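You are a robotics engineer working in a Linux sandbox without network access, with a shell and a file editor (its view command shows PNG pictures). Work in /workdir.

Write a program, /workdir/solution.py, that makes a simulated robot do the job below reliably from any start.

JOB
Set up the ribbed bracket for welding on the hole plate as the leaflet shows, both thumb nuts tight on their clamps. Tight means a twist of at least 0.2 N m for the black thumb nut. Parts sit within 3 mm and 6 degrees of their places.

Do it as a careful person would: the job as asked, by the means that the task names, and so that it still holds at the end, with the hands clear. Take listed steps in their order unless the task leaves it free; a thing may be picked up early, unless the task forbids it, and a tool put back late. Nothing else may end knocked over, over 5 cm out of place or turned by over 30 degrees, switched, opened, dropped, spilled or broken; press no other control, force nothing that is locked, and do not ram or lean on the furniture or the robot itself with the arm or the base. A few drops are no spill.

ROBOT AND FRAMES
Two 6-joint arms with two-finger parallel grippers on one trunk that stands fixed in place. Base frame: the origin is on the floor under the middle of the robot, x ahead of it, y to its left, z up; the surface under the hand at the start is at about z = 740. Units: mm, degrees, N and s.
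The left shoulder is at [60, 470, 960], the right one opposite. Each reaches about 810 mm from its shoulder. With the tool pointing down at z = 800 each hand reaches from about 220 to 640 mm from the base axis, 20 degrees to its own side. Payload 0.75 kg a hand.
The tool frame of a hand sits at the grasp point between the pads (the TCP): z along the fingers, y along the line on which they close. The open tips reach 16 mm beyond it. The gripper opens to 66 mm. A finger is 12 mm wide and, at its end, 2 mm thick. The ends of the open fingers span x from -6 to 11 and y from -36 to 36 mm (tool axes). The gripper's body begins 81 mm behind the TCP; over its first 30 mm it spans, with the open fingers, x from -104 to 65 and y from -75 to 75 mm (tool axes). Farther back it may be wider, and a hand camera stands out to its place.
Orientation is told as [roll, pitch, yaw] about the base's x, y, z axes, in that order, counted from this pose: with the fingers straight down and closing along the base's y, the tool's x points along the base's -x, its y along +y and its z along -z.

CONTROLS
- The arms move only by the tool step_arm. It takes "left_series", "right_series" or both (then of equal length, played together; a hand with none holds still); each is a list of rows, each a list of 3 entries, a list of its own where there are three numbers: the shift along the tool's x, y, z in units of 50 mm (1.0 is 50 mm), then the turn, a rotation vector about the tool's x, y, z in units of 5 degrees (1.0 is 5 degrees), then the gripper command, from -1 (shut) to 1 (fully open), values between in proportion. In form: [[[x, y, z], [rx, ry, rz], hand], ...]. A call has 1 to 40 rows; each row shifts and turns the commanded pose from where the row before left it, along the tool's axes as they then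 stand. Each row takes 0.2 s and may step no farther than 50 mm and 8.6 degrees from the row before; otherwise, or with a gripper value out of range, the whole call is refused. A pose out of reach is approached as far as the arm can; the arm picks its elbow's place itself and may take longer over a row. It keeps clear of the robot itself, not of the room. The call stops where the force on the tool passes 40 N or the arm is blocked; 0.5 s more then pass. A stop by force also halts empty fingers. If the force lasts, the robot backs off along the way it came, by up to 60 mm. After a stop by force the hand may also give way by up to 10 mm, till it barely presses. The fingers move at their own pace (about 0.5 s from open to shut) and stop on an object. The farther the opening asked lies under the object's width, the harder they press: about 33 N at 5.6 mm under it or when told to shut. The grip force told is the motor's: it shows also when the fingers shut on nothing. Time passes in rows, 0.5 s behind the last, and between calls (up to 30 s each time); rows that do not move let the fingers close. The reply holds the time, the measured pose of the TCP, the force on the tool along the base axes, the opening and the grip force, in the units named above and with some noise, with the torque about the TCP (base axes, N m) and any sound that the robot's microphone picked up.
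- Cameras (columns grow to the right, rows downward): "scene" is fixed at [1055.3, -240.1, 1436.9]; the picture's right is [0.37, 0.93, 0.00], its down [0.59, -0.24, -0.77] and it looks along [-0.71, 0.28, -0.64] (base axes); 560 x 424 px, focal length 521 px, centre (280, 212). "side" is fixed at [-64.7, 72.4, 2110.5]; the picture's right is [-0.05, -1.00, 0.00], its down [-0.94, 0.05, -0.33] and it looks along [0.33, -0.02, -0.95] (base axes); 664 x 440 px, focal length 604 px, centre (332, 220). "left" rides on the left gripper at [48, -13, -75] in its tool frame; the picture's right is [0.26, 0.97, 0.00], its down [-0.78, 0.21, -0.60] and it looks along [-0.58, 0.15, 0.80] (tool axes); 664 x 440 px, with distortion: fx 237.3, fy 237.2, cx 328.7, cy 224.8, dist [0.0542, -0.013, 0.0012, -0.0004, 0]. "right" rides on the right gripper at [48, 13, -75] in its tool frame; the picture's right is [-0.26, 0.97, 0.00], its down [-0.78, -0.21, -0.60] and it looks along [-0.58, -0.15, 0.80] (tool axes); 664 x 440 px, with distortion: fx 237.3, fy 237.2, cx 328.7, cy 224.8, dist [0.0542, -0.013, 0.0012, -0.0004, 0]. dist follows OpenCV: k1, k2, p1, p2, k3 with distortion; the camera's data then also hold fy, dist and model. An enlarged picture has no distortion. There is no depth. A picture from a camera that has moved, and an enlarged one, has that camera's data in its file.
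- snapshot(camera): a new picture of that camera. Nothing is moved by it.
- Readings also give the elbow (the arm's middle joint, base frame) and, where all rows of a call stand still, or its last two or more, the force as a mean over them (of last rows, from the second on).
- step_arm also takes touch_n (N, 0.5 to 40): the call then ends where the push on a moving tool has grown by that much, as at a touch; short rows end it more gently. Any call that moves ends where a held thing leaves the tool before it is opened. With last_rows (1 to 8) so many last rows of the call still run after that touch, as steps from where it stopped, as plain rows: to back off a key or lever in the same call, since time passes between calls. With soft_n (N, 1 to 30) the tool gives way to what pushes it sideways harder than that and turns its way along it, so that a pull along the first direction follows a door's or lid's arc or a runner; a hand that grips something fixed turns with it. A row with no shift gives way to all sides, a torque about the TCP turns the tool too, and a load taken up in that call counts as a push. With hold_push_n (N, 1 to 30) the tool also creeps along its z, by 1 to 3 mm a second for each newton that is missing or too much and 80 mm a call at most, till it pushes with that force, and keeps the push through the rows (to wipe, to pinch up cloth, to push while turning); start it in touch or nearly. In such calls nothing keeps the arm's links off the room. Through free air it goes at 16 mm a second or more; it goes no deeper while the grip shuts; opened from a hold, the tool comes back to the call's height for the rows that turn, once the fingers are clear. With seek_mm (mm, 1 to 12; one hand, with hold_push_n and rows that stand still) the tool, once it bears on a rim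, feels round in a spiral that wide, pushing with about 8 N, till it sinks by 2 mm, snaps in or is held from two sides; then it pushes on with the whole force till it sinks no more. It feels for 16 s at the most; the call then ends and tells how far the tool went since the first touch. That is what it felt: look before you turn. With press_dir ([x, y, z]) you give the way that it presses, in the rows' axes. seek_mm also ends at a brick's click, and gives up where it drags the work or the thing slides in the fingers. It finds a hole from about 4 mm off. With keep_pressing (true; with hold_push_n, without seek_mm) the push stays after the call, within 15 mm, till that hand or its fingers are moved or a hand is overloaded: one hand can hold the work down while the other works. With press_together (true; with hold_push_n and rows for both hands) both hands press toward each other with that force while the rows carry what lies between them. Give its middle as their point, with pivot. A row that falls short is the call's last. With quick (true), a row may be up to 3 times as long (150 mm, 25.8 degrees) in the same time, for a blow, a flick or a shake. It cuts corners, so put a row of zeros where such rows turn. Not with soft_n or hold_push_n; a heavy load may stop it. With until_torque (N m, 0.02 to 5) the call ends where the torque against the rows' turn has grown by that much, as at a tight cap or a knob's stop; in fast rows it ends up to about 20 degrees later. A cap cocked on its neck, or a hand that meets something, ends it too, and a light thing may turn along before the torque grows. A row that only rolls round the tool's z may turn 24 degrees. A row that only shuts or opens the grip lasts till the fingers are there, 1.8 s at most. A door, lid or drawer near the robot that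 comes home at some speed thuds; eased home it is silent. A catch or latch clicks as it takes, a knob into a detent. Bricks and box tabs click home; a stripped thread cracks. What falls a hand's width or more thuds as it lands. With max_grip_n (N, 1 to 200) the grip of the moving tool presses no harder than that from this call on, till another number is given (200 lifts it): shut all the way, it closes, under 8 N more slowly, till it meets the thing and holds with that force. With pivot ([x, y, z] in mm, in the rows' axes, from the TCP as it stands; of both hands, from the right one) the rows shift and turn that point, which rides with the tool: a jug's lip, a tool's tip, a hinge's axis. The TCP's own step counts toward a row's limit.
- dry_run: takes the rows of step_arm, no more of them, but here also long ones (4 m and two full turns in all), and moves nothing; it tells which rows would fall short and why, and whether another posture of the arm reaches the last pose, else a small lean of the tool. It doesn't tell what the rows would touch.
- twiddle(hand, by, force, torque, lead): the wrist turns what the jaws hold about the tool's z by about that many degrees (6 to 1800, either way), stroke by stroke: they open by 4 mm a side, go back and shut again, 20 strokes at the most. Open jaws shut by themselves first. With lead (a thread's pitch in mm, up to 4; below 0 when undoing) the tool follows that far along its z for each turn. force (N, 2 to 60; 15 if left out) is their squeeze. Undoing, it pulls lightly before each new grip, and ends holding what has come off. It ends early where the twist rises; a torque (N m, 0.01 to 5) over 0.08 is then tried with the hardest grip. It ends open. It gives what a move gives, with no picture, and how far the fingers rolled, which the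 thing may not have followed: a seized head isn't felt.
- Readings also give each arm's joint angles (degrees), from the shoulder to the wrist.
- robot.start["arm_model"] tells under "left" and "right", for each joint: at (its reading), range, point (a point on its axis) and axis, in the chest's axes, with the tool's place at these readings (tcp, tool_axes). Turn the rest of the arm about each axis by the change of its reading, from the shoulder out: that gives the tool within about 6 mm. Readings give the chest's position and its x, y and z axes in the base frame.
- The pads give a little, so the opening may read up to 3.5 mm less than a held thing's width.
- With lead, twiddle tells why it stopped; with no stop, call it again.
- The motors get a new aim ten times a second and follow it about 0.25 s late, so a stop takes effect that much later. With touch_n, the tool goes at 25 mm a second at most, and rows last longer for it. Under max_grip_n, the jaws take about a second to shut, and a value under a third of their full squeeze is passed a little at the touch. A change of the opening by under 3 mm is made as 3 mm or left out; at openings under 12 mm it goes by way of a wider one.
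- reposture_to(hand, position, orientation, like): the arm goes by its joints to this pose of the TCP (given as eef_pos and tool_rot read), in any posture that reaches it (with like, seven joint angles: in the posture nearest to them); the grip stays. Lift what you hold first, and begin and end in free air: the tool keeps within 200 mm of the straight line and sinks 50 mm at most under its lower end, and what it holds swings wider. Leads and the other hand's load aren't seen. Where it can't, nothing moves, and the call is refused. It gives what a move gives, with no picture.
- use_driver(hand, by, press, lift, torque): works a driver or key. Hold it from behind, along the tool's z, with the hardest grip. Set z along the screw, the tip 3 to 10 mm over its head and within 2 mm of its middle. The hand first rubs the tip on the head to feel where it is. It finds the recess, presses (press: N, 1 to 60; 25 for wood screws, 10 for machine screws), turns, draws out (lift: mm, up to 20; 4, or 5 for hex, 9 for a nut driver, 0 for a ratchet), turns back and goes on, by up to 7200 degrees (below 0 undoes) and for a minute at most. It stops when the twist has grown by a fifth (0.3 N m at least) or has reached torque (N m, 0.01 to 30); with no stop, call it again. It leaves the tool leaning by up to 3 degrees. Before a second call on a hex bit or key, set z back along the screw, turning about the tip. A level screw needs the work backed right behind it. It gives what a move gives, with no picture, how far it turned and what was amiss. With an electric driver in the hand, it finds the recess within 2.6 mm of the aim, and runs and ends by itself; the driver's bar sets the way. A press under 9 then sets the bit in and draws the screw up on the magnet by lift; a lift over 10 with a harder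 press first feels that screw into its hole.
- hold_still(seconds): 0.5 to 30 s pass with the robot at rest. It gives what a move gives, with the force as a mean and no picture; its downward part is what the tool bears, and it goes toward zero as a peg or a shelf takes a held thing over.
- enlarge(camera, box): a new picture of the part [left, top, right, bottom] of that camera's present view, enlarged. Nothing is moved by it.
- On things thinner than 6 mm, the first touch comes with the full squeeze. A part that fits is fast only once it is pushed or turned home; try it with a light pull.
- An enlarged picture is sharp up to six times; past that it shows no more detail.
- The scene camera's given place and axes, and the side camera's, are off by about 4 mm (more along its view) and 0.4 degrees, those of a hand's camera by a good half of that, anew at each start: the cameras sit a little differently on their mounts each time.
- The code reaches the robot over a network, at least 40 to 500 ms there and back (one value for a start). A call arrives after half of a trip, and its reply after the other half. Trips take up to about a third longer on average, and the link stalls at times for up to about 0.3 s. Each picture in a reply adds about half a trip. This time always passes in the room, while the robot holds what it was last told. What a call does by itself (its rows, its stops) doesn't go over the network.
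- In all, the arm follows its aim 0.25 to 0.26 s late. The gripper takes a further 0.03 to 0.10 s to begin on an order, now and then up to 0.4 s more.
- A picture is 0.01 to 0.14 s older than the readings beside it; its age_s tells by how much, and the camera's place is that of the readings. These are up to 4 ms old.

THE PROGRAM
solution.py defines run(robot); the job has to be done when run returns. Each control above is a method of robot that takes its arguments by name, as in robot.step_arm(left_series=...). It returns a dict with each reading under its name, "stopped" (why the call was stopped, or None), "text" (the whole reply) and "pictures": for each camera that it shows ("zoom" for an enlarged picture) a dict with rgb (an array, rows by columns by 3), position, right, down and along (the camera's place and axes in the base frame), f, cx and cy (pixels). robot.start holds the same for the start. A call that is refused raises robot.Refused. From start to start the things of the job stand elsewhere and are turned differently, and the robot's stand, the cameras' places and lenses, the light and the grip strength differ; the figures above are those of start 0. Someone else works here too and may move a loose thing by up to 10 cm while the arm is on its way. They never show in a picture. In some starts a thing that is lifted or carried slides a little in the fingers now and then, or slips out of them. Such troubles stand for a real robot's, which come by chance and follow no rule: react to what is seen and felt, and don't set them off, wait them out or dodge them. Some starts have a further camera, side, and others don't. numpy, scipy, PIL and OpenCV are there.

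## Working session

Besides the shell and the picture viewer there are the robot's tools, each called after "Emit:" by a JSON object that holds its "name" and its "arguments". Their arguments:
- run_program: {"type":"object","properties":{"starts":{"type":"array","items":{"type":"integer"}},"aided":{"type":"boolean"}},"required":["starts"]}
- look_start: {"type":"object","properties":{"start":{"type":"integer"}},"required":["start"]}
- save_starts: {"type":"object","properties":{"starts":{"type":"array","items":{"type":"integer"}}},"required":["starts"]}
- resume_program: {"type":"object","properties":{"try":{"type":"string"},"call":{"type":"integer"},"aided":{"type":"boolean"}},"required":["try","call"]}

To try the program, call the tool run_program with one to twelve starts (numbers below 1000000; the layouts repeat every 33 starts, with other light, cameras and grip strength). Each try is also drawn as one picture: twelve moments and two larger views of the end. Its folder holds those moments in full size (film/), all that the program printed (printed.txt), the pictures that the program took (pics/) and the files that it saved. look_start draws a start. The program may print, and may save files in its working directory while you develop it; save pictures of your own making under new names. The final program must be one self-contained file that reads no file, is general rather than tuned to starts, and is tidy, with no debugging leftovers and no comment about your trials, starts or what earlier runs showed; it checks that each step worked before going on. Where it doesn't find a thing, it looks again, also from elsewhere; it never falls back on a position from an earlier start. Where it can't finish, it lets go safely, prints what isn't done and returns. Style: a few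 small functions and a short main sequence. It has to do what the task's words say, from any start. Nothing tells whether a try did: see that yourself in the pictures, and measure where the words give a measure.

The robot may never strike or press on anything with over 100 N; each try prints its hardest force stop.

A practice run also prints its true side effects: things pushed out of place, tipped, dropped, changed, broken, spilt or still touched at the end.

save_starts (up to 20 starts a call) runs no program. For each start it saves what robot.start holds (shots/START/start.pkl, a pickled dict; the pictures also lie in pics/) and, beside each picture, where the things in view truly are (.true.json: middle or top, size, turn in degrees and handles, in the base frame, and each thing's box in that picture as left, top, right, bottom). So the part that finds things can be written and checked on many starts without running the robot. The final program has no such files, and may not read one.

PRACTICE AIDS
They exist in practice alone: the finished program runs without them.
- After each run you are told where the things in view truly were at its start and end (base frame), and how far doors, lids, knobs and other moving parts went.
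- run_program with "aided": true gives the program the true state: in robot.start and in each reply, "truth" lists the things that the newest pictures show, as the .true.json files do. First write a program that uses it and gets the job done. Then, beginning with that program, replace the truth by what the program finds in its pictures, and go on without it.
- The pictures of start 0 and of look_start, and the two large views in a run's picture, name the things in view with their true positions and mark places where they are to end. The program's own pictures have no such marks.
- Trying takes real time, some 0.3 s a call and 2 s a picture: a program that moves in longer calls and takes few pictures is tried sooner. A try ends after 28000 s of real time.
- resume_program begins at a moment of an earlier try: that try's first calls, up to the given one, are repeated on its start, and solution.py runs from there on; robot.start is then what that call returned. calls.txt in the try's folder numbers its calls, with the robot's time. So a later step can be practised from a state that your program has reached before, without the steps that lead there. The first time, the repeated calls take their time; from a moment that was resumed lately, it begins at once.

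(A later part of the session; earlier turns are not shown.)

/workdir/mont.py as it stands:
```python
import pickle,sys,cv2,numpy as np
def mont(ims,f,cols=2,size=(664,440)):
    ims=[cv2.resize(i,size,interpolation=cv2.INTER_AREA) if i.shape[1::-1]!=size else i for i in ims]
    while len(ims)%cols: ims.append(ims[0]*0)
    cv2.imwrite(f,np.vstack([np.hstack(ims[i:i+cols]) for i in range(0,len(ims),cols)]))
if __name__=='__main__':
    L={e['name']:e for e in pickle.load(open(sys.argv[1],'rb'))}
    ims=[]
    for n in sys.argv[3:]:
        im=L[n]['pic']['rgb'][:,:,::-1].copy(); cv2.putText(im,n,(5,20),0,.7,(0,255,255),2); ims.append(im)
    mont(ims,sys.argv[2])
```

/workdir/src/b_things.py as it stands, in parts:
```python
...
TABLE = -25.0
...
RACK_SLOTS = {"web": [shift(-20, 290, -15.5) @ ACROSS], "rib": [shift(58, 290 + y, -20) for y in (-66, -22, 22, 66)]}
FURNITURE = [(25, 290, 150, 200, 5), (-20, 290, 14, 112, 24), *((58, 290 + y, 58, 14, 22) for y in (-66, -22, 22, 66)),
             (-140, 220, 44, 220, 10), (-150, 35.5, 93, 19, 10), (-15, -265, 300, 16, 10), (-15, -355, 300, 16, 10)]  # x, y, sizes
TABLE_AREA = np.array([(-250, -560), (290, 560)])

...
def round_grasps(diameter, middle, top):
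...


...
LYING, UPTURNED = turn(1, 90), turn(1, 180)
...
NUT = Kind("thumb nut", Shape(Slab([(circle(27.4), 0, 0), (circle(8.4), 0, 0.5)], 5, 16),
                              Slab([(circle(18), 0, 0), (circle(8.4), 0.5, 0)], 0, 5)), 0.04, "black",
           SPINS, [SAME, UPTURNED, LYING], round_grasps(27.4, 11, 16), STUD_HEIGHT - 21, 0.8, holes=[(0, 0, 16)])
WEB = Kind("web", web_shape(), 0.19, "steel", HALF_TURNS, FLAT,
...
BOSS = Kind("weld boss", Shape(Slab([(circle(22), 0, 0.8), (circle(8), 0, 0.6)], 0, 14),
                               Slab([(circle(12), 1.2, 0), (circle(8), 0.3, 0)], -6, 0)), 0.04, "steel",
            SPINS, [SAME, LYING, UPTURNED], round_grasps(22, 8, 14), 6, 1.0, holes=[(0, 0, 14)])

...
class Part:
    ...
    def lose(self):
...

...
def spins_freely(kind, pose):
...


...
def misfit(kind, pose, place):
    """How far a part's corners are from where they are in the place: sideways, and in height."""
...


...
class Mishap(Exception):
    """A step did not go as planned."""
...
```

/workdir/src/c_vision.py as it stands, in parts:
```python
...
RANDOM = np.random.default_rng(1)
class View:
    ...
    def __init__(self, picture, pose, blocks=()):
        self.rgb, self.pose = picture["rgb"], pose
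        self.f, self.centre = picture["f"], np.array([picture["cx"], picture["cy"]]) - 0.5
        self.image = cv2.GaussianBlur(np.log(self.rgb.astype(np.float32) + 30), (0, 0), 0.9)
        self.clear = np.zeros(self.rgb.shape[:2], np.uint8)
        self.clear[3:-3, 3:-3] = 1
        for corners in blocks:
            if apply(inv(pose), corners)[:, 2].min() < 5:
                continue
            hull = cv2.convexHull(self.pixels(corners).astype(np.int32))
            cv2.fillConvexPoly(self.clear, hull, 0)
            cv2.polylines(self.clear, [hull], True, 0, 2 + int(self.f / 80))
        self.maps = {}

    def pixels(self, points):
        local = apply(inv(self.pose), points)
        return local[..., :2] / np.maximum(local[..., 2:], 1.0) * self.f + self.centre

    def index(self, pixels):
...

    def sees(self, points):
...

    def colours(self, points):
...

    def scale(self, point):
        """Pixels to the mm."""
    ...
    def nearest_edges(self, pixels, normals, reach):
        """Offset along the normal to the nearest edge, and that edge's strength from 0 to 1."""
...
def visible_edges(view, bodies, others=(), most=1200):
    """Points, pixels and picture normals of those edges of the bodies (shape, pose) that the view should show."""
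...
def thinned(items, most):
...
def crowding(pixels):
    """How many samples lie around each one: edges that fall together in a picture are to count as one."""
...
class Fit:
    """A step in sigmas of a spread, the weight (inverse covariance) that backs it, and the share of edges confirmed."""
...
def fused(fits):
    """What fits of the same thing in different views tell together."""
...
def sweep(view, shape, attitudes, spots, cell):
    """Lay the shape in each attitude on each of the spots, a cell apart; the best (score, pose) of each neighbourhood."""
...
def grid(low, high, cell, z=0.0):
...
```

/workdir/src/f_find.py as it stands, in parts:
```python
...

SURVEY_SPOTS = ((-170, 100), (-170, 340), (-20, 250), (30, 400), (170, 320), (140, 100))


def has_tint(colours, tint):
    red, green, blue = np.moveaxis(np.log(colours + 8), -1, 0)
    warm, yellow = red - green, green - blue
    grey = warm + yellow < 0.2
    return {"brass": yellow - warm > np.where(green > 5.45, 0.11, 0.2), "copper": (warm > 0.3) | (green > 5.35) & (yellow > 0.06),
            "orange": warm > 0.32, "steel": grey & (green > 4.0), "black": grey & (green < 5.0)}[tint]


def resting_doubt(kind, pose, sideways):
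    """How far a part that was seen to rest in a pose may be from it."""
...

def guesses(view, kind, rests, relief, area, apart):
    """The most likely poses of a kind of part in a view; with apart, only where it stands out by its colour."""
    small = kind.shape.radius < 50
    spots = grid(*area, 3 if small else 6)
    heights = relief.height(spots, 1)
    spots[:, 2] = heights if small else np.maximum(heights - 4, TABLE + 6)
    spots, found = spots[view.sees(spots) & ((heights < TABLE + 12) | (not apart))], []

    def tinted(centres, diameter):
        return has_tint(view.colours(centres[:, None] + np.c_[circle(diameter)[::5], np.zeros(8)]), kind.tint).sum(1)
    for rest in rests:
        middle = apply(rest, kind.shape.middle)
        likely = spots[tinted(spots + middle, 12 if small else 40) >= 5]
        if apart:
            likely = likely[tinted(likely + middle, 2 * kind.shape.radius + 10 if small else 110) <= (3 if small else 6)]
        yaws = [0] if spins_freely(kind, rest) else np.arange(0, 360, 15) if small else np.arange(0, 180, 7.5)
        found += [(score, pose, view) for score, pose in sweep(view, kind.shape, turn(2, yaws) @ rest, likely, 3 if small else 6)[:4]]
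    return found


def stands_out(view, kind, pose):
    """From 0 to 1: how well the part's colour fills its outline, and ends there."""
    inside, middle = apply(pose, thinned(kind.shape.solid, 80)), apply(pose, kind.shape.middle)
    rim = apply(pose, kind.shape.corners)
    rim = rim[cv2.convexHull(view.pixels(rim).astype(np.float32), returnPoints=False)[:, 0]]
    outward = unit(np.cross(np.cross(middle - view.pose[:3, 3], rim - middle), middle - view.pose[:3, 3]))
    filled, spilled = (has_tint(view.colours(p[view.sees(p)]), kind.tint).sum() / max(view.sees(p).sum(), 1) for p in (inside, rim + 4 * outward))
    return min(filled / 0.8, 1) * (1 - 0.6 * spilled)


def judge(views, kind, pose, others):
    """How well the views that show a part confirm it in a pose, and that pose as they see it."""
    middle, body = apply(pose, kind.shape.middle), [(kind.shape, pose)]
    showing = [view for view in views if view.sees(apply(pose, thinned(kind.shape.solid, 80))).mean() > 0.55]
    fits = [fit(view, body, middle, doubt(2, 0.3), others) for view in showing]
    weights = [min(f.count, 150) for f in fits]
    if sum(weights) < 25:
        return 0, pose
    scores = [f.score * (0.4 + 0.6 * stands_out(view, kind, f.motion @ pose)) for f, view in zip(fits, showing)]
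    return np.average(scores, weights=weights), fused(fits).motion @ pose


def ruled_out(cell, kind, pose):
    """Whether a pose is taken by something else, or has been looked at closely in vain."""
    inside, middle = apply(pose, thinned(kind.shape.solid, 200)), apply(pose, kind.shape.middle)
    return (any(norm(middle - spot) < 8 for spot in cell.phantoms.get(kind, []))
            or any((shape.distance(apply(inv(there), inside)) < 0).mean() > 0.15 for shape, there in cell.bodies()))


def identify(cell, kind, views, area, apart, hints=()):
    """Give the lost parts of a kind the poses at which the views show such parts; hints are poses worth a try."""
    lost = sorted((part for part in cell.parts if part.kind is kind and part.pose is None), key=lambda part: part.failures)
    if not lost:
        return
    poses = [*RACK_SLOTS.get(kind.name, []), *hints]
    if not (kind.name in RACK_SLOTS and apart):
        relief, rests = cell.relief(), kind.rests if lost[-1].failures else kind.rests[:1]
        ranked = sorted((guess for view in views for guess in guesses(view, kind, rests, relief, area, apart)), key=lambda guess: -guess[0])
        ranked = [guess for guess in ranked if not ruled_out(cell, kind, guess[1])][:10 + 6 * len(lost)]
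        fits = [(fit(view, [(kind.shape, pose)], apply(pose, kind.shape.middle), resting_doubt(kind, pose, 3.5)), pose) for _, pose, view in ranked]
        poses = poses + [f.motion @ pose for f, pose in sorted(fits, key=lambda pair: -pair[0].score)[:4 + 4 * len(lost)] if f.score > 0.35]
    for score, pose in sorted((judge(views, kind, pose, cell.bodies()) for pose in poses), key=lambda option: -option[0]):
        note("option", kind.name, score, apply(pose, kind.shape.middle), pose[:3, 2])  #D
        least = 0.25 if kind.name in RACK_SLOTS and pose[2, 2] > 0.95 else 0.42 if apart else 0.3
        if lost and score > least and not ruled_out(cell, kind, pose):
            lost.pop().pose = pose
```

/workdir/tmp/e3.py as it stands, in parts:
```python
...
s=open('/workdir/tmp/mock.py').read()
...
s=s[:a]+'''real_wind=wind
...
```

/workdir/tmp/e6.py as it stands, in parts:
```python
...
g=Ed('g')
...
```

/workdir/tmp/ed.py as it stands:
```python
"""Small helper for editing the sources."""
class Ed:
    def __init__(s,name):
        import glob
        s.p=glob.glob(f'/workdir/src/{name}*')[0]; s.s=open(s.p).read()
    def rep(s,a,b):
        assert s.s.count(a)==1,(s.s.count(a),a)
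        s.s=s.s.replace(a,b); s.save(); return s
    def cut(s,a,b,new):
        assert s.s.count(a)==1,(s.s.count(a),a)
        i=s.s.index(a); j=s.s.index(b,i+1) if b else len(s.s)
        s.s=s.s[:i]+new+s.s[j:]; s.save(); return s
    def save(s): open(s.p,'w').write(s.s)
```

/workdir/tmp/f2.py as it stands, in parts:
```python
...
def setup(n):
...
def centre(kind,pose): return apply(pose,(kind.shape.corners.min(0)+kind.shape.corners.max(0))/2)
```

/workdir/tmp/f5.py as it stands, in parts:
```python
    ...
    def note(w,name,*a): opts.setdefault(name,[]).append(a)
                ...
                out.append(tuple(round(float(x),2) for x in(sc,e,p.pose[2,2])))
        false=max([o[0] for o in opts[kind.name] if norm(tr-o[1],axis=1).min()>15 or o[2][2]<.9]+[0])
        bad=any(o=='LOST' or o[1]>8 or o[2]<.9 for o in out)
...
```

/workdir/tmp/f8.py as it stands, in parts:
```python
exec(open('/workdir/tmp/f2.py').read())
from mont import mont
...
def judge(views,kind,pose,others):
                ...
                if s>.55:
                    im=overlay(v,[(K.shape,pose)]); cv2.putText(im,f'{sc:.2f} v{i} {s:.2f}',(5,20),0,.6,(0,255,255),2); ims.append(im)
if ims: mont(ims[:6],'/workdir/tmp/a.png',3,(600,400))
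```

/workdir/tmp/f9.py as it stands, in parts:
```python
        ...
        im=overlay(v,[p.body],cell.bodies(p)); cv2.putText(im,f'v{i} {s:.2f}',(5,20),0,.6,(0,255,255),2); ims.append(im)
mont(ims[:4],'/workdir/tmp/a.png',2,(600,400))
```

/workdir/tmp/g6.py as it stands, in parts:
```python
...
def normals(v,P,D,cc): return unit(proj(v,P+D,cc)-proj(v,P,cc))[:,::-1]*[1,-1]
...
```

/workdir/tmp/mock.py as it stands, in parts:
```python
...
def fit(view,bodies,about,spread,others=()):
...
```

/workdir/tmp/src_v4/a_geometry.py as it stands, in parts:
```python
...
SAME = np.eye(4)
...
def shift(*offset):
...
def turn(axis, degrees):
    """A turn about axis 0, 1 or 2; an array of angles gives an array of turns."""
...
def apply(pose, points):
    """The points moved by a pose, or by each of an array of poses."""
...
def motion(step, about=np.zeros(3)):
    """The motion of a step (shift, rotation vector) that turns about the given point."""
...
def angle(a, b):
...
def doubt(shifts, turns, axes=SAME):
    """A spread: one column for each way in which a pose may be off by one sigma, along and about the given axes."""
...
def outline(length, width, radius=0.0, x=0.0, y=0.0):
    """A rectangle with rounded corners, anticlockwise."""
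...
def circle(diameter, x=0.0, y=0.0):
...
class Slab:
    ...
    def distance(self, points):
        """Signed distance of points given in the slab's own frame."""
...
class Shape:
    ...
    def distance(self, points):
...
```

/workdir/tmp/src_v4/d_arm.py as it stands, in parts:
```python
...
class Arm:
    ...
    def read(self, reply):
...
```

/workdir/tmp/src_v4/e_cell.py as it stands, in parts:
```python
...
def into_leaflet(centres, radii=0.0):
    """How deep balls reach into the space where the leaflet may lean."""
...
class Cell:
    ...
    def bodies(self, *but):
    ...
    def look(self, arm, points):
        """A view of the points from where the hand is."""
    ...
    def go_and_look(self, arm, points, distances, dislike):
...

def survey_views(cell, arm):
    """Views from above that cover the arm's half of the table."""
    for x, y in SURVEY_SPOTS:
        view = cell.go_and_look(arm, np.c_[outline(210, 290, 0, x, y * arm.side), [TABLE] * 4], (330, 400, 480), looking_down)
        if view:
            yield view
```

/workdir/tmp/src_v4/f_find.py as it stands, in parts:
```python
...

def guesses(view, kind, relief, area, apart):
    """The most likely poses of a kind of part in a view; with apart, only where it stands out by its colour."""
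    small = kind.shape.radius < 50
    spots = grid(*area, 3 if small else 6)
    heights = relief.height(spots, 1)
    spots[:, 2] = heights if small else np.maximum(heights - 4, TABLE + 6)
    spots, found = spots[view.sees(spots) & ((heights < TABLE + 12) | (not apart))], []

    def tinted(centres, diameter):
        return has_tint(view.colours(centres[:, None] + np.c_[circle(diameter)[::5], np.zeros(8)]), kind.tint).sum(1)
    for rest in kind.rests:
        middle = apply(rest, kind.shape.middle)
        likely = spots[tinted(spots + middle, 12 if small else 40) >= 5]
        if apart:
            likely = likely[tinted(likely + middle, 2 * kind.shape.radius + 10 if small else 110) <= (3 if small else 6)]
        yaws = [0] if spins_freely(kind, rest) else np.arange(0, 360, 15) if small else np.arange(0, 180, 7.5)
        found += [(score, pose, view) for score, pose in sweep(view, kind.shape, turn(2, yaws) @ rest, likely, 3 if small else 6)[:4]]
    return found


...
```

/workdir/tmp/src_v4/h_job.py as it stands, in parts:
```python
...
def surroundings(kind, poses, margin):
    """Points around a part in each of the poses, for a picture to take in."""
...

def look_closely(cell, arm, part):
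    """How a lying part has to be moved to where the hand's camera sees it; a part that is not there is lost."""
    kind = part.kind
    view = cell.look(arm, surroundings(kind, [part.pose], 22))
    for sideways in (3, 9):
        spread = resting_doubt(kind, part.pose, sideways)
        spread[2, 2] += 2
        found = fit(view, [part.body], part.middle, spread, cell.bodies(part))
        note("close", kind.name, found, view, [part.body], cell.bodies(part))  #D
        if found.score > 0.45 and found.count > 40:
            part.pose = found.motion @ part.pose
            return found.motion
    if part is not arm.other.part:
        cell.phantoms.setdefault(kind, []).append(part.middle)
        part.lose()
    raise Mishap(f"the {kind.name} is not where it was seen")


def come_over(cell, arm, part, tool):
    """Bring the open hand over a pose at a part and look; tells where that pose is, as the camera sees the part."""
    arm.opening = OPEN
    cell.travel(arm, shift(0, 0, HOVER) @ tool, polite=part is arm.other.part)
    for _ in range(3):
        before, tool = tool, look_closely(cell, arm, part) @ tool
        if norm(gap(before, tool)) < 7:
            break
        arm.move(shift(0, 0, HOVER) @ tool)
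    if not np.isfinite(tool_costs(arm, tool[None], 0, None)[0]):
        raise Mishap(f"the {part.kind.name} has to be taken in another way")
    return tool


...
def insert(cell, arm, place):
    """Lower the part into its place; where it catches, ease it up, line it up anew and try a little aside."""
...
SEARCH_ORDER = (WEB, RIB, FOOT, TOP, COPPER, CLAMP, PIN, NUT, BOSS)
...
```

```bash
cd /workdir && export OMP_NUM_THREADS=1
python3 - <<'EOF'
import sys; sys.path.insert(0,'/workdir/tmp')
from ed import Ed
e=Ed('c')
e.rep("""    confirmed = np.average(strength * np.exp(-offsets ** 2), weights=1 / crowding(view.pixels(now)))
    return Fit(about, spread, step, weight, confirmed - 0.002 * step @ step, len(points))
""","""    score = share_confirmed(view.pixels(now), normals, strength * np.exp(-offsets ** 2))
    return Fit(about, spread, step, weight, score - 0.002 * step @ step, len(points))
""")
e.cut("def crowding(pixels):","def direction_bins","")
e.rep("""def settle_fit(""","""def share_confirmed(pixels, normals, confirmed):
    \"\"\"The mean over edge samples: edges that fall together count once, and it takes edges that run in all directions.\"\"\"
    weights = 1 / cKDTree(pixels).query_ball_point(pixels, max(3, 24 * norm(pixels.std(0)) / len(pixels)), return_length=True)
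    share, facing = np.average(confirmed, weights=weights), (circle(2)[:20:3] @ normals.T) ** 4 * weights / weights.sum()
    return min(share, 0.2 + ((facing @ confirmed + 0.03 * share) / (facing.sum(1) + 0.03)).min())


def settle_fit(""")
EOF
cat tmp/o1.txt tmp/o2.txt; python3 tmp/h5.py 025_13 025_14 025_15 025_16 025_0 025_1 025_2 | grep -v flipped
```

```text
('close', 'copper plate', np.True_) 8 old [0.68 0.69 0.71 0.77] new [0.7  0.72 0.74 0.83]
('close', 'foot plate', np.True_) 8 old [0.65 0.66 0.68 0.72] new [0.71 0.71 0.74 0.78]
('close', 'locating pin', np.True_) 15 old [0.57 0.73 0.79 0.87] new [0.61 0.76 0.8  0.88]
('close', 'rib', np.True_) 22 old [0.65 0.66 0.72 0.81] new [0.65 0.69 0.74 0.83]
('close', 'strap clamp', np.False_) 9 old [0.14 0.18 0.44 0.6 ] new [0.15 0.22 0.4  0.44]
('close', 'strap clamp', np.True_) 14 old [0.62 0.63 0.69 0.75] new [0.62 0.64 0.72 0.8 ]
('close', 'thumb nut', np.False_) 8 old [0.02 0.03 0.04 0.09] new [0.02 0.03 0.06 0.09]
('close', 'thumb nut', np.True_) 26 old [0.51 0.55 0.64 0.69] new [0.55 0.59 0.68 0.74]
('close', 'top plate', np.True_) 6 old [0.64 0.64 0.68 0.82] new [0.7  0.7  0.74 0.84]
('close', 'web', np.True_) 5 old [0.65 0.66 0.68 0.7 ] new [0.67 0.67 0.69 0.74]
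('close', 'weld boss', np.False_) 6 old [0.32 0.33 0.43 0.51] new [0.22 0.22 0.29 0.35]
('close', 'weld boss', np.True_) 10 old [0.39 0.39 0.72 0.84] new [0.43 0.43 0.78 0.88]
('confirm', 'copper plate', np.True_) 4 old [0.9  0.9  0.91 0.92] new [0.91 0.91 0.91 0.93]
('confirm', 'foot plate', np.True_) 3 old [0.8  0.81 0.85 0.86] new [0.86 0.87 0.89 0.9 ]
('confirm', 'locating pin', np.True_) 8 old [0.75 0.75 0.81 0.86] new [0.78 0.79 0.82 0.88]
('confirm', 'rib', np.True_) 9 old [0.73 0.76 0.78 0.81] new [0.73 0.75 0.78 0.82]
('confirm', 'strap clamp', np.True_) 7 old [0.77 0.77 0.83 0.85] new [0.75 0.76 0.83 0.86]
('confirm', 'thumb nut', np.True_) 43 old [0.56 0.59 0.66 0.75] new [0.59 0.6  0.7  0.77]
('confirm', 'top plate', np.True_) 3 old [0.7  0.71 0.76 0.77] new [0.77 0.77 0.81 0.82]
('confirm', 'web', np.True_) 2 old [0.63 0.63 0.64 0.65] new [0.64 0.64 0.65 0.65]
('confirm', 'weld boss', np.True_) 3 old [0.66 0.66 0.68 0.77] new [0.68 0.68 0.71 0.77]
('held', 'copper plate', np.True_) 23 old [0.72 0.74 0.77 0.83] new [0.77 0.79 0.82 0.88]
('held', 'foot plate', np.True_) 32 old [0.62 0.66 0.72 0.76] new [0.72 0.73 0.8  0.84]
('held', 'locating pin', np.True_) 64 old [0.67 0.71 0.79 0.91] new [0.66 0.7  0.79 0.91]
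('held', 'rib', np.False_) 5 old [0.7  0.71 0.75 0.78] new [0.71 0.71 0.74 0.79]
('held', 'rib', np.True_) 81 old [0.62 0.67 0.76 0.82] new [0.57 0.68 0.77 0.84]
('held', 'strap clamp', np.True_) 42 old [0.56 0.59 0.67 0.77] new [0.49 0.61 0.71 0.79]
('held', 'thumb nut', np.True_) 33 old [0.6  0.61 0.66 0.8 ] new [0.66 0.68 0.72 0.84]
('held', 'top plate', np.True_) 20 old [0.63 0.63 0.7  0.74] new [0.66 0.7  0.74 0.8 ]
('held', 'web', np.True_) 23 old [0.61 0.62 0.69 0.73] new [0.59 0.63 0.7  0.75]
('held', 'weld boss', np.True_) 41 old [0.62 0.67 0.73 0.87] new [0.59 0.71 0.75 0.89]
```

```bash
cd /workdir && export OMP_NUM_THREADS=1
python3 - <<'EOF'
import sys; sys.path.insert(0,'/workdir/tmp')
from ed import Ed
e=Ed('f')
e.cut("SURVEY_SPOTS =","def has_tint","")
e.rep("def guesses(view, kind, rests, relief, area, apart):","def guesses(view, kind, relief, area, apart):")
e.rep("    for rest in rests:\n","    for rest in kind.rests:\n")
e.rep("""        found += [(score, pose, view) for score, pose in sweep(view, kind.shape, turn(2, yaws) @ rest, likely, 3 if small else 6)[:4]]
""","""        best = sweep(view, kind.shape, turn(2, yaws) @ rest, likely, 3 if small else 6)[:4]
        found += [(score * usualness(kind, pose), pose, view) for score, pose in best]
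""")
e.rep("""def guesses(""","""def usualness(kind, pose):
    return 1 if pose[2, 2] > 0.9 else 0.87


def guesses(""")
e.rep("""    return np.average(scores, weights=weights), fused(fits).motion @ pose
""","""    return usualness(kind, pose) * np.dot(scores, weights) / (sum(weights) + 12), fused(fits).motion @ pose
""")
e.cut("def ruled_out(",None,'''def ruled_out(cell, kind, pose):
    """Whether a pose is taken by something else, or has been looked at closely in vain."""
    inside = apply(pose, thinned(kind.shape.solid, 200))
    return (any(max(misfit(kind, pose, phantom)) < 9 for phantom in cell.phantoms.get(kind, []))
            or any((shape.distance(apply(inv(there), inside)) < 0).mean() > 0.15 for shape, there in cell.bodies()))


def shortlist(cell, kind, ranked):
    """Of guesses in their order, the few poses that fit best; no spot gets more than three tries."""
    fits, tried = [], np.zeros((0, 3))
    for _, pose, view in ranked:
        middle = apply(pose, kind.shape.middle)
        if len(fits) < 18 and (norm(tried - middle, axis=1) < 12).sum() < 3 and not ruled_out(cell, kind, pose):
            found, tried = fit(view, [(kind.shape, pose)], middle, resting_doubt(kind, pose, 3.5)), np.vstack([tried, middle])
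            fits.append((found.score * usualness(kind, pose), found.motion @ pose))
    return [pose for score, pose in sorted(fits, key=lambda pair: -pair[0])[:7] if score > 0.3]


def identify(cell, kind, views, area, apart, hints=()):
    """Give the lost parts of a kind the poses at which the views show such parts; hints are poses worth a try."""
    lost = sorted((part for part in cell.parts if part.kind is kind and part.pose is None), key=lambda part: -part.failures)
    if not lost:
        return
    relief, anywhere = cell.relief(), not (kind.name in RACK_SLOTS and apart)
    ranked = sorted((guess for view in views if anywhere for guess in guesses(view, kind, relief, area, apart)), key=lambda guess: -guess[0])
    options = [judge(views, kind, pose, cell.bodies()) for pose in (*RACK_SLOTS.get(kind.name, []), *hints)]
    for part in lost:
        options += [judge(views, kind, pose, cell.bodies()) for pose in shortlist(cell, kind, ranked)]
        options = sorted((option for option in options if not ruled_out(cell, kind, option[1])), key=lambda option: -option[0])
        for score, pose in options:  #D
            note("option", kind.name, score, apply(pose, kind.shape.middle), pose[:3, 2])  #D
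        if not options or options[0][0] < (0.22 if not anywhere else 0.4 if apart else 0.28):
            return
        part.pose = options[0][1]
''')
e=Ed('b')
e.rep("SPINS, [SAME, UPTURNED, LYING], round_grasps(27.4","SPINS, [SAME, LYING], round_grasps(27.4")
e.rep("SPINS, [SAME, LYING, UPTURNED], round_grasps(22","SPINS, [SAME, LYING], round_grasps(22")
e=Ed('e')
e.cut("def survey_views(",None,'''def survey_views(cell, arm):
    """Views from above, till nearly all of the arm's half of the table has been seen twice."""
    spots = grid(*TABLE_AREA, 20, TABLE + 10)
    spots = spots[(arm.side * spots[:, 1] > -20) & (into_leaflet(spots[:, None] - [70, 0, 0]) == 0)]
    nearness, owed = np.exp(-(norm(spots - spots[:, None], axis=2) / 80) ** 2), np.where(abs(spots[:, 1]) < 490, 2, 1)
    while (need := nearness @ owed.clip(0) ** 2).max() > 4:
        target = np.argmax(need * RANDOM.uniform(0.8, 1, len(spots)))
        view = cell.go_and_look(arm, np.c_[outline(240, 240), np.zeros(4)] + spots[target], (330, 400, 480), looking_down)
        owed -= nearness[target] > 0.6 if view is None else view.sees(spots[:, None] + 12 * np.c_[circle(2)[::10], np.zeros(4)]).all(1) | (nearness[target] > 0.9)
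        if view:
            yield view
''')
e=Ed('h')
e.cut("def look_closely(","def come_over",'''def look_closely(cell, arm, part):
    """How a lying part has to be moved to where the hand's camera sees it; a part that is not there is lost."""
    kind = part.kind
    view = cell.look(arm, surroundings(kind, [part.pose], 22))
    poses = [part.pose] + [part.pose @ shift(0, 0, kind.shape.corners[:, 2].min() + kind.shape.corners[:, 2].max()) @ UPTURNED] * (kind in (NUT, BOSS))
    for sideways in (3, 9):
        spread = resting_doubt(kind, part.pose, sideways) + doubt((0, 0, 2), 0)
        found, *upturned = (fit(view, [(kind.shape, pose)], part.middle, spread, cell.bodies(part)) for pose in poses)
        note("close", kind.name, found, view, [part.body], cell.bodies(part))  #D
        if upturned and upturned[0].score > max(found.score + 0.07, 0.55):
            part.pose = upturned[0].motion @ poses[1]
            raise Mishap(f"the {kind.name} lies the other way up")
        if found.score > 0.48 and found.count > 40:
            part.pose = found.motion @ part.pose
            return found.motion
    if part is not arm.other.part:
        cell.phantoms.setdefault(kind, []).append(part.pose)
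        part.lose()
    raise Mishap(f"the {kind.name} is not where it was seen")


''')
EOF
cat tmp/mock.py | head -80; (python3 tmp/f5.py 0 > tmp/o3.txt &) ; python3 tmp/f5.py 1; sleep 30; cat tmp/o3.txt tmp/o1.txt tmp/o2.txt
```

```text
"""Runs the job on a mock robot with perfect sight, to catch plain errors. mock.py START [MISHAP_RATE]"""
import os,sys
os.environ['OMP_NUM_THREADS']='1'
exec(open('/workdir/tmp/p1.py').read().split("if __name__")[0])
VERB=int(os.environ.get('V',0))
def note(what,*a):
    if what in ('plan','leg','MISHAP','GAVE UP','RECOVERY FAILED','nut','tow') or VERB: print(f'{ROBOT.t:.0f}',what,*[np.round(x,1) if isinstance(x,(float,np.ndarray)) else x for x in a if not isinstance(x,(list,Fit,View))])
def trace(*a): pass
def truth(k): return ""
def checkpoint(*a): pass
class Mock:
    Refused=KeyError
    def __init__(s,start):
        s.start=start; s.t=0; s.cmd={}; s.q={}; s.w={'left':66,'right':66}; s.target={}; s.cell=None; s.turned=0
        for n,side in (('left',1),('right',-1)):
            s.q[n]=PARKED.copy(); s.cmd[n]=shift(60,470*side,960)@chain(PARKED)[6]
    def go(s,n):
        arm=[a for a in s.cell.arms if a.name==n][0]
        o=joints_for(inv(arm.shoulder)@s.cmd[n]); own,load=torques(o,arm.load)
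        bal=o+SAG*own+GIVE*load; fr=FRICTION+FRICTION_RISE*abs(own+load)
        s.q[n]=s.q[n].clip(bal-fr,bal+fr)
        s.short|= o[1]>-8.8 or o[2]<1
    def reply(s):
        r=dict(t=s.t,stopped=None,text='out of reach' if s.short else '')
        for n,side in (('left',1),('right',-1)):
            p=shift(60,470*side,960)@chain(s.q[n])[6]
            r[n+'_tool_rot']=Rotation.from_matrix((p@DOWN)[:3,:3]).as_euler('xyz',degrees=True); r[n+'_eef_pos']=p[:3,3]
            r[n+'_gripper_width']=s.w[n]; r[n+'_contact_force']=[0,0,0]; r[n+'_torque']=[0,0,0]
        return r
    def step_arm(s,**k):
        s.short=False
        (key,rows),=[(a,b) for a,b in k.items() if a.endswith('series')]; n=key[:-7]
        assert 1<=len(rows)<=40
        for a,b,g in rows:
            assert norm(a)<=1 and norm(b)<=8.6/5 and -1<=g<=1
            s.cmd[n]=s.cmd[n]@frame(rot(np.array(b)*5),np.array(a)*50); s.go(n); s.t+=.2
        s.w[n]=max(33*(g+1),s.target.get(n,0)-1.2) if g<-0.99 else 33*(g+1); s.t+=.8
        return s.reply()
    def reposture_to(s,hand,position,orientation,like):
        s.short=False
        s.cmd[hand]=frame(Rotation.from_euler('xyz',orientation,degrees=True).as_matrix(),position)@DOWN; s.go(hand); s.t+=2
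        return s.reply()
class FakeView:
    def __init__(s,pose): s.pose=pose
rng=np.random.default_rng(0); RATE=float(sys.argv[2]) if len(sys.argv)>2 else 0
def fit(view,bodies,about,spread,others=()):
    return Fit(about,spread,score=0.9 if rng.random()>RATE else 0.1,count=200)
Cell.look=lambda s,arm,points: FakeView(arm.pose@arm.mount)
Arm.register=lambda *a,**k: True
def identify(cell,kind,views,area,apart,hints=()):
    for p in cell.parts:
        if p.kind is kind and p.pose is None: p.pose=p.last_pose
real_take=take_hold
def take_hold(cell,arm,part,grasp,tool):
    ROBOT.target[arm.name]=grasp.width; real_take(cell,arm,part,grasp,tool)
real_look=look_at_place
def look_at_place(cell,arm,part,place):
    real_look(cell,arm,part,place)
    if part.kind is NUT: part.pose=part.pose.copy(); part.pose[2,3]=max(21,part.pose[2,3]-2)
real_wind=wind
def wind(arm,tools,pieces,twists):
    real_wind(arm,tools,pieces,[-9]*3); twists+=[0.3,0.3] if arm.part.pose[2,3]<21.5 else [0]
real_sink=sink
def sink(arm,place,end,most):
    ok=real_sink(arm,place,end,most); arm.move(tool_over(arm,place,end),6,free=False); return ok
real_set=set_down
def set_down(cell,arm,tool):
    part=arm.part; pose=tool@arm.hold; real_set(cell,arm,tool); part.pose=pose
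real_tow=tow
def tow(cell,part,arm,*a):
    ROBOT.target[arm.name]=0; real_tow(cell,part,arm,*a)
wake_up=survey=lambda cell: None
calibrate=lambda cell,arm: None
RealCell=Cell
for s in sys.argv[1].split(','):
    cell=truecell(int(s)); ROBOT=Mock(cell.robot.start); ROBOT.cell=cell; ROBOT.short=False
    cell.robot=ROBOT
    for a in cell.arms: a.robot=ROBOT; a.read(ROBOT.reply())
    for a in cell.arms: a.reposture(PARKED)
    Cell=lambda robot: cell
025_1 41s web .39/.00 rib .37/.00 foot .71/.45 top .68/.38 copp .67/.15 clam .60/.41 pin .66/.23 nut .63/.40 boss* BAD[(.54, 1.51, 1.0), (.33, 627.08, -.06)]/.35
025_3 26s web .38/.00 rib .36/.00 foot .63/.47 top .65/.35 copp .66/.21 clam .68/.42 pin .60/.23 nut .59/.33 boss .45/.25
025_13 27s web .45/.00 rib .40/.00 foot .67/.46 top .71/.45 copp .73/.24 clam .70/.29 pin .65/.22 nut .68/.42 boss .47/.30
025_15 27s web .43/.00 rib .38/.00 foot .75/.33 top .71/.27 copp .74/.29 clam .72/.41 pin .66/.29 nut .67/.29 boss .50/.30
024_12 24s web .43/.00 rib .42/.00 foot .72/.38 top .76/.38 copp .69/.27 clam .69/.52 pin .69/.00 nut .61/.29 boss .46/.32
024_4 32s web .38/.00 rib .43/.00 foot .71/.37 top .73/.38 copp .76/.22 clam .65/.33 pin .66/.16 nut* BAD[(.73, 1.44, 1.0), (.39, 359.11, -.16)]/.39 boss .55/.27
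024_6 26s web .42/.00 rib .46/.00 foot .70/.23 top .70/.28 copp .75/.30 clam .73/.44 pin .72/.20 nut .67/.41 boss .56/.30
024_8 25s web .38/.00 rib .39/.00 foot .70/.43 top .74/.41 copp .74/.15 clam .67/.38 pin .61/.31 nut .67/.33 boss .46/.30
023_10 26s web .48/.00 rib .39/.00 foot .72/.40 top .71/.46 copp .76/.27 clam .63/.59 pin .76/.20 nut .70/.27 boss BAD[(.59, 1.59, 1.0), (.47, 2.26, .09)]/.47
018_0 22s web .37/.00 rib .39/.00 foot .65/.24 top .71/.37 copp .71/.26 clam .65/.36 pin .57/.24 nut .70/.23 boss .44/.39
018_14 20s web .47/.00 rib .44/.00 foot .79/.24 top .77/.34 copp .75/.41 clam .73/.53 pin .61/.19 nut .68/.28 boss .56/.31
023_5 23s web .39/.00 rib .40/.00 foot .72/.37 top .68/.43 copp .77/.16 clam .58/.44 pin .56/.00 nut .68/.22 boss .49/.31
025_0 30s web .41/.00 rib .41/.00 foot .70/.29 top .65/.27 copp .74/.30 clam .60/.37 pin .64/.19 nut .69/.37 boss BAD[(.53, 1.28, 1.0), (.41, 311.31, -.05)]/.41
025_2 27s web .40/.00 rib .45/.00 foot .76/.37 top .80/.43 copp .80/.31 clam .64/.54 pin .71/.18 nut .72/.36 boss .54/.27
025_11 27s web .39/.00 rib .48/.00 foot .66/.54 top .62/.59 copp .75/.30 clam .60/.46 pin .77/.13 nut .68/.34 boss .46/.28
025_14 30s web .47/.00 rib .41/.00 foot .77/.51 top .72/.37 copp .77/.21 clam .68/.26 pin .71/.27 nut .67/.21 boss .58/.29
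025_16 26s web .44/.00 rib .41/.00 foot .73/.38 top .74/.36 copp .78/.40 clam .67/.40 pin* .33/.27 nut .66/.31 boss .53/.28
024_17 24s web .41/.00 rib .42/.00 foot .73/.34 top .69/.31 copp .80/.34 clam .73/.47 pin .67/.18 nut .67/.37 boss .57/.29
024_5 23s web .41/.00 rib .43/.00 foot .72/.43 top .69/.42 copp .75/.24 clam .56/.52 pin .56/.16 nut .69/.21 boss .51/.34
024_7 24s web .37/.00 rib .40/.00 foot .70/.50 top .71/.39 copp .77/.32 clam .57/.44 pin .48/.21 nut .66/.28 boss .50/.29
024_9 24s web .39/.00 rib .40/.00 foot .70/.34 top .74/.34 copp .69/.30 clam .68/.52 pin .71/.09 nut .72/.38 boss .51/.29
023_18 25s web .40/.00 rib .41/.00 foot .73/.41 top .72/.35 copp .75/.24 clam .70/.51 pin .65/.29 nut .68/.23 boss .53/.29
018_1 32s web .42/.00 rib .43/.00 foot .68/.37 top .71/.36 copp .78/.15 clam .68/.10 pin .64/.29 nut .72/.43 boss* BAD[(.47, 3.16, 1.0), (.35, 72.83, -.04)]/.35
023_3 22s web .35/.00 rib BAD[(.45, 2.7, 1.0), (.44, 2.32, 1.0), (.42, 1.73, 1.0), (.35, 8.25, 1.0)]/.00 foot .67/.28 top .56/.53 copp .61/.18 clam .68/.44 pin .61/.21 nut .59/.29 boss .50/.33
023_16 24s web .44/.00 rib .41/.00 foot .74/.36 top .71/.38 copp .73/.40 clam .73/.52 pin .55/.07 nut .65/.25 boss .52/.27
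SKIPPED a thumb nut could not be fitted: no hand can take the thumb nut
SKIPPED a thumb nut could not be fitted: no hand can take the thumb nut
Stopped, as a top plate could not be fitted: no hand can take the top plate. Not fitted: thumb nut, thumb nut, top plate, weld boss, weld boss
025_1 607 608 166
SKIPPED a strap clamp could not be fitted: the strap clamp is not where it was seen
Stopped, as a top plate could not be fitted: the right arm was stopped: stopped in row 2 (right hand): the force on the tool passed its limit at 40 N (the readings are from after the stop); the commanded pose is now the measured one. Not fitted: strap clamp, top plate, weld boss, weld boss
025_14 925 926 182
```

```bash
cd /workdir && export OMP_NUM_THREADS=1; cat > tmp/f7.py <<'EOF'
"""f7.py SET KIND N: the best options, as crops"""
exec(open('/workdir/tmp/f2.py').read())
from mont import mont
ims=[]
def crop(v,K,pose,text):
    c=centre(K,pose); px=v.pixels(c); r=int(max(25,K.shape.radius*v.scale(c)*1.5)); z=150/r
    im=cv2.getRectSubPix(v.rgb[:,:,::-1].copy(),(2*r,2*r),tuple(map(float,px))); im=cv2.resize(im,(300,300),interpolation=cv2.INTER_CUBIC)
    pts,p,nn=visible_edges(v,[(K.shape,pose)],(),400); o,s=v.nearest_edges(p,nn,2.)
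    for a,oo,ss in zip((p-px)*z+149.5,o,s): cv2.circle(im,tuple((a*16).astype(int)),14,(0,255,0) if ss>.3 and abs(oo)<.8 else (255,0,255),-1,cv2.LINE_AA,4)
    cv2.putText(im,text,(3,15),0,.5,(0,255,255),1); ims.append(im)
def show(V,K,pose,tag):
    for i,v in enumerate(V):
        if v.sees(apply(pose,thinned(K.shape.solid,80))).mean()>.55:
            f=fit(v,[(K.shape,pose)],centre(K,pose),doubt(2,.3)); crop(v,K,f.motion@pose,f'{tag} v{i} s{f.score:.2f} o{stands_out(v,K,f.motion@pose):.2f}')
def note(*a):pass
for a in sys.argv[1:]:
    n,name,N=a.split(':'); cell,V,T=setup(n); K=[k for k in SEARCH_ORDER if name in k.name][0]
    rj=judge; res=[]
    def judge(views,kind,pose,others):
        r=rj(views,kind,pose,others)
        if kind is K: res.append(r)
        return r
    for kind in SEARCH_ORDER:
        identify(cell,kind,V,TABLE_AREA,True)
        if kind is K: break
    judge=rj; tr=np.array([c for k,c,_,_ in T if k is K])
    for sc,pose in [r for r in sorted(res,key=lambda r:-r[0]) if norm(tr-centre(K,r[1]),axis=1).min()>15][:int(N)]:
        print(n,round(sc,2),centre(K,pose),pose[:3,2]); show(V,K,pose,f'{sc:.2f}')
    for k,c,y,t in T:
        if k is K and t==90:
            ps=[shift(*(c-centre(k,p)))@p for p in turn(2,np.arange(0,360,5))@LYING]
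            sc,pose=max((judge(V,K,p,[]) for p in ps),key=lambda r:r[0]); print('true',sc,c,centre(K,pose),pose[:3,2]); show(V,K,pose,f'T{sc:.2f}')
            rk=sorted((g for v in V for g in guesses(v,K,cell.relief(),TABLE_AREA,True)),key=lambda g:-g[0])
            print([(i,round(g[0],2),round(angle(g[1][:3,2],pose[:3,2]))) for i,g in enumerate(rk) if norm(centre(K,g[1])-c)<12],len(rk))
mont(ims[:24],'/workdir/tmp/a.png',6,(300,300))
EOF
python3 tmp/f7.py 025_0:boss:2 025_1:boss:2 018_1:boss:1
```

```text
025_0 0.41 [ -70.33 -267.61   -3.49] [ 0.01  1.   -0.05]
025_0 0.32 [ 123.07 -359.42   -3.28] [-0.03  1.   -0.02]
025_1 0.33 [-123.16 -268.63   -3.64] [ 0.01  1.   -0.06]
025_1 0.32 [-123.14 -268.63   -3.65] [ 0.01  1.   -0.06]
true 0.42935598814898224 [-69. 356. -14.] [-67.79 356.77 -14.13] [-1.    0.09  0.  ]
[(65, np.float64(0.21), 90)] 96
018_1 0.3 [ -60.29 -358.04   -5.18] [-0.    1.   -0.02]
true 0.41793948868478137 [-69. 356. -14.] [-69.38 355.14 -12.15] [-1.    0.09  0.  ]
[(49, np.float64(0.25), 90), (54, np.float64(0.21), 90)] 80
```

View /workdir/tmp/a.png

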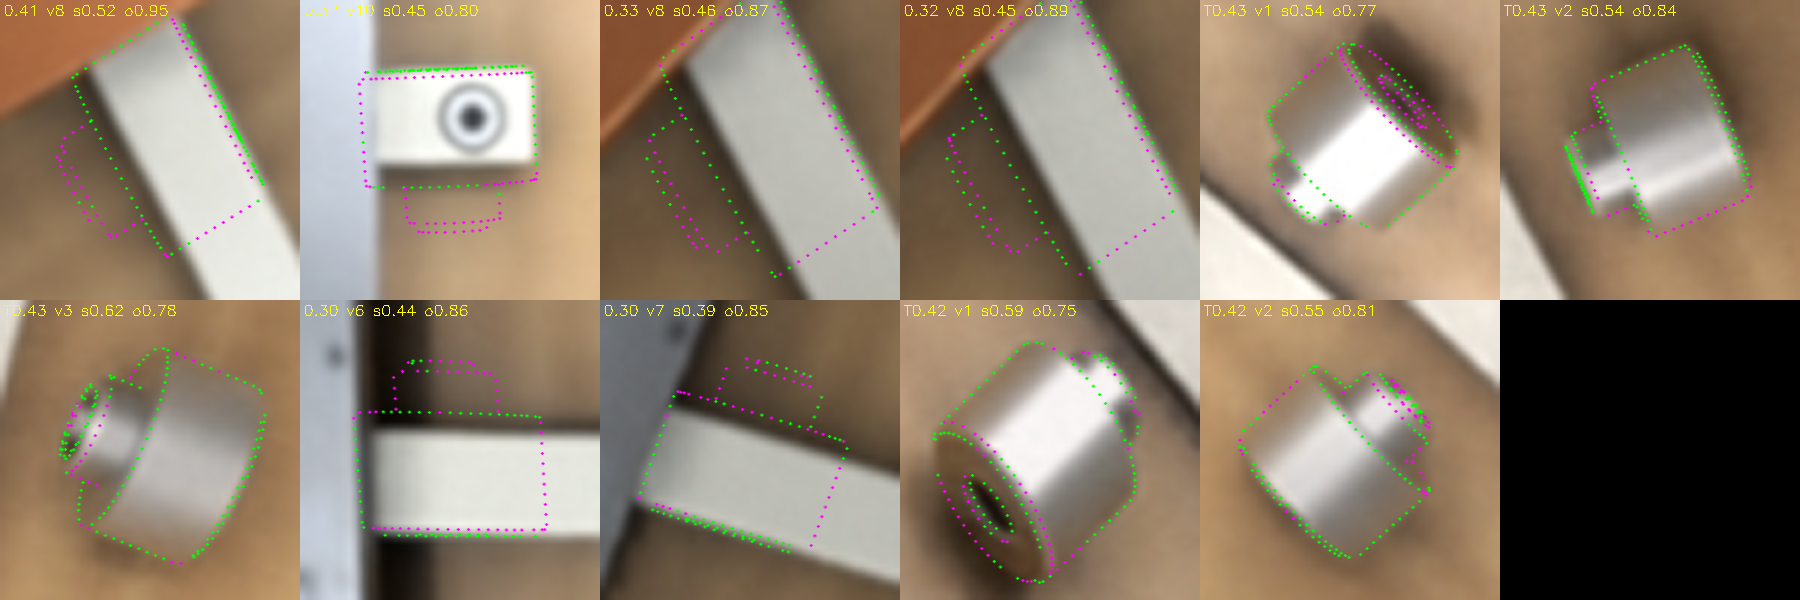

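```bash
cd /workdir && export OMP_NUM_THREADS=1
python3 - <<'EOF'
import sys; sys.path.insert(0,'/workdir/tmp')
from ed import Ed
e=Ed('c')
e.cut("        self.clear = np.zeros(self.rgb.shape[:2], np.uint8)","    def pixels(self",'''        self.clear, self.maps = self.mask(blocks, 2 + int(self.f / 80)), {}

    def mask(self, blocks, rim):
        """A picture of 0 where the blocks are, with a rim of so many pixels, and of 1 elsewhere."""
        mask = np.pad(np.ones(np.subtract(self.rgb.shape[:2], 6), np.uint8), 3)
        for corners in blocks:
            if apply(inv(self.pose), corners)[:, 2].min() > 5:
                hull = cv2.convexHull(self.pixels(corners).astype(np.int32))
                cv2.polylines(cv2.fillConvexPoly(mask, hull, 0), [hull], True, 0, rim)
        return mask

''')
e=Ed('f')
e.cut("def guesses(","def stands_out",'''def guesses(view, kind, relief, area, known):
    """The most likely poses of a kind of part in a view; given blocks around the known things, only those apart from them."""
    small = kind.shape.radius < 50
    spots = grid(*area, 3 if small else 6)
    heights = relief.height(spots, 1)
    spots[:, 2] = heights if small else np.maximum(heights - 4, TABLE + 6)
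    spots, found = spots[view.sees(spots) & ((heights < TABLE + 12) | (not known))], []

    def around(centres, diameter):
        return centres[:, None] + np.c_[circle(diameter)[::5], np.zeros(8)]
    for rest in kind.rests:
        likely, middle = spots, apply(rest, kind.shape.middle)
        if usualness(rest) < 1:
            likely = likely[(relief.height(around(likely, 24)) > likely[:, 2:] - 3).all(1)]
        likely = likely[has_tint(view.colours(around(likely + middle, 12 if small else 40)), kind.tint).sum(1) >= 5]
        if known and small:
            likely = likely[view.mask(known, 3)[view.index(view.pixels(likely + middle))] > 0]
        elif known:
            likely = likely[has_tint(view.colours(around(likely + middle, 110)), kind.tint).sum(1) <= 6]
        yaws = [0] if spins_freely(kind, rest) else np.arange(0, 360, 15) if small else np.arange(0, 180, 7.5)
        best = sweep(view, kind.shape, turn(2, yaws) @ rest, likely, 3 if small else 6)[:4]
        found += [(score * usualness(pose), pose, view) for score, pose in best]
    return found


''')
e.s=e.s.replace("usualness(kind, pose)","usualness(pose)"); e.save()
e.rep("""    ranked = sorted((guess for view in views if anywhere for guess in guesses(view, kind, relief, area, apart)), key""","""    known = [*FURNITURE_BLOCKS, LEAFLET_BLOCK, *(apply(pose, shape.corners) for shape, pose in cell.bodies())] * apart
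    ranked = sorted((guess for view in views if anywhere for guess in guesses(view, kind, relief, area, known)), key""")
e=Ed('b')
e.rep("""TABLE_AREA =""","""FURNITURE_BLOCKS = [np.array([(*corner, TABLE + z) for corner in outline(length, width, 0, x, y) for z in (0, height)])
                    for x, y, length, width, height in FURNITURE]
LEAFLET_BLOCK = np.array([(x, y, z) for x, z in ((230, TABLE), (330, TABLE), (350, 200)) for y in (-260, 260)])
TABLE_AREA =""")
EOF
sed -i 's/bad=any(o==.LOST. or o\[1\]>8 or o\[2\]<.9 for o in out)/bad=any(o=="LOST" or o[1]>9 for o in out) or sum(o[2]<.9 for o in out)!=sum(k is kind and t==90 for k,_,_,t in T)/; s/ or o\[2\]\[2\]<.9\]/]/' tmp/f5.py
(python3 tmp/f5.py 0 > tmp/o3.txt &) ; python3 tmp/f5.py 1; sleep 30; cat tmp/o3.txt
```

```text
025_1 29s web .39/.00 rib .37/.00 foot .71/.45 top .68/.38 copp .67/.15 clam .60/.18 pin .66/.20 nut .64/.41 boss* BAD[(.54, 1.55, 1.0), 'LOST']/.26
025_3 20s web .39/.00 rib .36/.00 foot .62/.43 top .65/.34 copp .66/.29 clam .68/.15 pin .60/.26 nut .59/.32 boss .45/.39
025_13 22s web .45/.00 rib .40/.00 foot .67/.42 top .71/.45 copp .72/.24 clam .69/.29 pin .65/.21 nut .68/.28 boss .47/.28
025_15 22s web .43/.00 rib .40/.00 foot .75/.34 top .71/.27 copp .74/.28 clam .71/.39 pin .66/.29 nut .66/.33 boss .50/.28
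024_12 18s web .43/.00 rib .42/.00 foot .72/.39 top .76/.37 copp .69/.28 clam .70/.27 pin .68/.00 nut .61/.21 boss .46/.30
024_4 24s web .38/.00 rib .43/.00 foot .71/.41 top .73/.38 copp .75/.23 clam .65/.14 pin .65/.16 nut* BAD[(.73, 1.44, 1.0), (.38, 359.19, -.16)]/.40 boss .55/.33
024_6 22s web .41/.00 rib .46/.00 foot .70/.27 top .70/.27 copp .75/.30 clam .73/.28 pin .73/.20 nut .66/.35 boss .56/.33
024_8 22s web .38/.00 rib .39/.00 foot .70/.39 top .74/.40 copp .74/.21 clam .67/.27 pin .61/.31 nut .67/.38 boss .47/.23
023_10 23s web .46/.00 rib .39/.00 foot .72/.39 top .71/.42 copp .76/.27 clam .63/.23 pin .76/.29 nut .70/.32 boss .47/.36
018_0 18s web .32/.00 rib .38/.00 foot .65/.24 top .71/.38 copp .71/.26 clam .64/.10 pin .56/.25 nut .70/.27 boss .44/.22
018_14 16s web .47/.00 rib .44/.00 foot .79/.24 top .77/.17 copp .75/.41 clam .74/.32 pin .60/.19 nut .68/.31 boss .56/.15
023_5 20s web .40/.00 rib .43/.00 foot .72/.40 top .68/.46 copp .77/.25 clam .58/.25 pin .56/.16 nut .68/.26 boss .50/.24
025_0 28s web .41/.00 rib .41/.00 foot .70/.29 top .65/.27 copp .74/.30 clam .59/.27 pin .63/.17 nut .69/.38 boss* .39/.22
025_2 22s web .40/.00 rib .46/.00 foot .76/.38 top .80/.45 copp .80/.31 clam .64/.34 pin .71/.18 nut .72/.34 boss .53/.30
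025_11 23s web .39/.00 rib .48/.00 foot .66/.54 top .62/.56 copp .75/.29 clam BAD[(.75, 2.56, .98), (.5, 6.35, -1.0)]/.38 pin .76/.14 nut .68/.41 boss .46/.32
025_14 22s web .47/.00 rib .41/.00 foot .77/.51 top .72/.38 copp .77/.21 clam .68/.31 pin .71/.30 nut .67/.24 boss .58/.28
025_16 19s web .44/.00 rib .42/.00 foot .73/.38 top .74/.38 copp .78/.40 clam .69/.23 pin* .33/.28 nut .66/.23 boss .54/.26
024_17 19s web .41/.00 rib .43/.00 foot .73/.33 top .69/.31 copp .80/.32 clam .73/.28 pin .67/.17 nut .67/.26 boss .57/.30
024_5 18s web .41/.00 rib .43/.00 foot .72/.40 top .68/.42 copp .75/.24 clam .65/.32 pin .56/.16 nut .69/.28 boss .51/.24
024_7 20s web .36/.00 rib .40/.00 foot .70/.50 top .71/.37 copp .77/.33 clam .56/.23 pin .48/.14 nut .65/.28 boss .49/.31
024_9 20s web .39/.00 rib .41/.00 foot .70/.41 top .74/.33 copp .69/.33 clam .69/.28 pin .71/.27 nut .72/.37 boss .51/.27
023_18 21s web .40/.00 rib .41/.00 foot .73/.23 top .72/.34 copp .75/.24 clam .70/.29 pin .65/.29 nut .68/.27 boss .52/.28
018_1 20s web .42/.00 rib .43/.00 foot .68/.37 top .71/.36 copp .78/.15 clam .68/.39 pin .63/.27 nut .72/.24 boss .42/.23
023_3 20s web .34/.00 rib .35/.00 foot .67/.30 top .57/.42 copp .61/.19 clam .68/.16 pin .61/.21 nut .59/.29 boss .50/.17
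023_16 19s web .44/.00 rib .42/.00 foot .74/.32 top .73/.38 copp .73/.40 clam .72/.27 pin .54/.08 nut .65/.26 boss .52/.30
```

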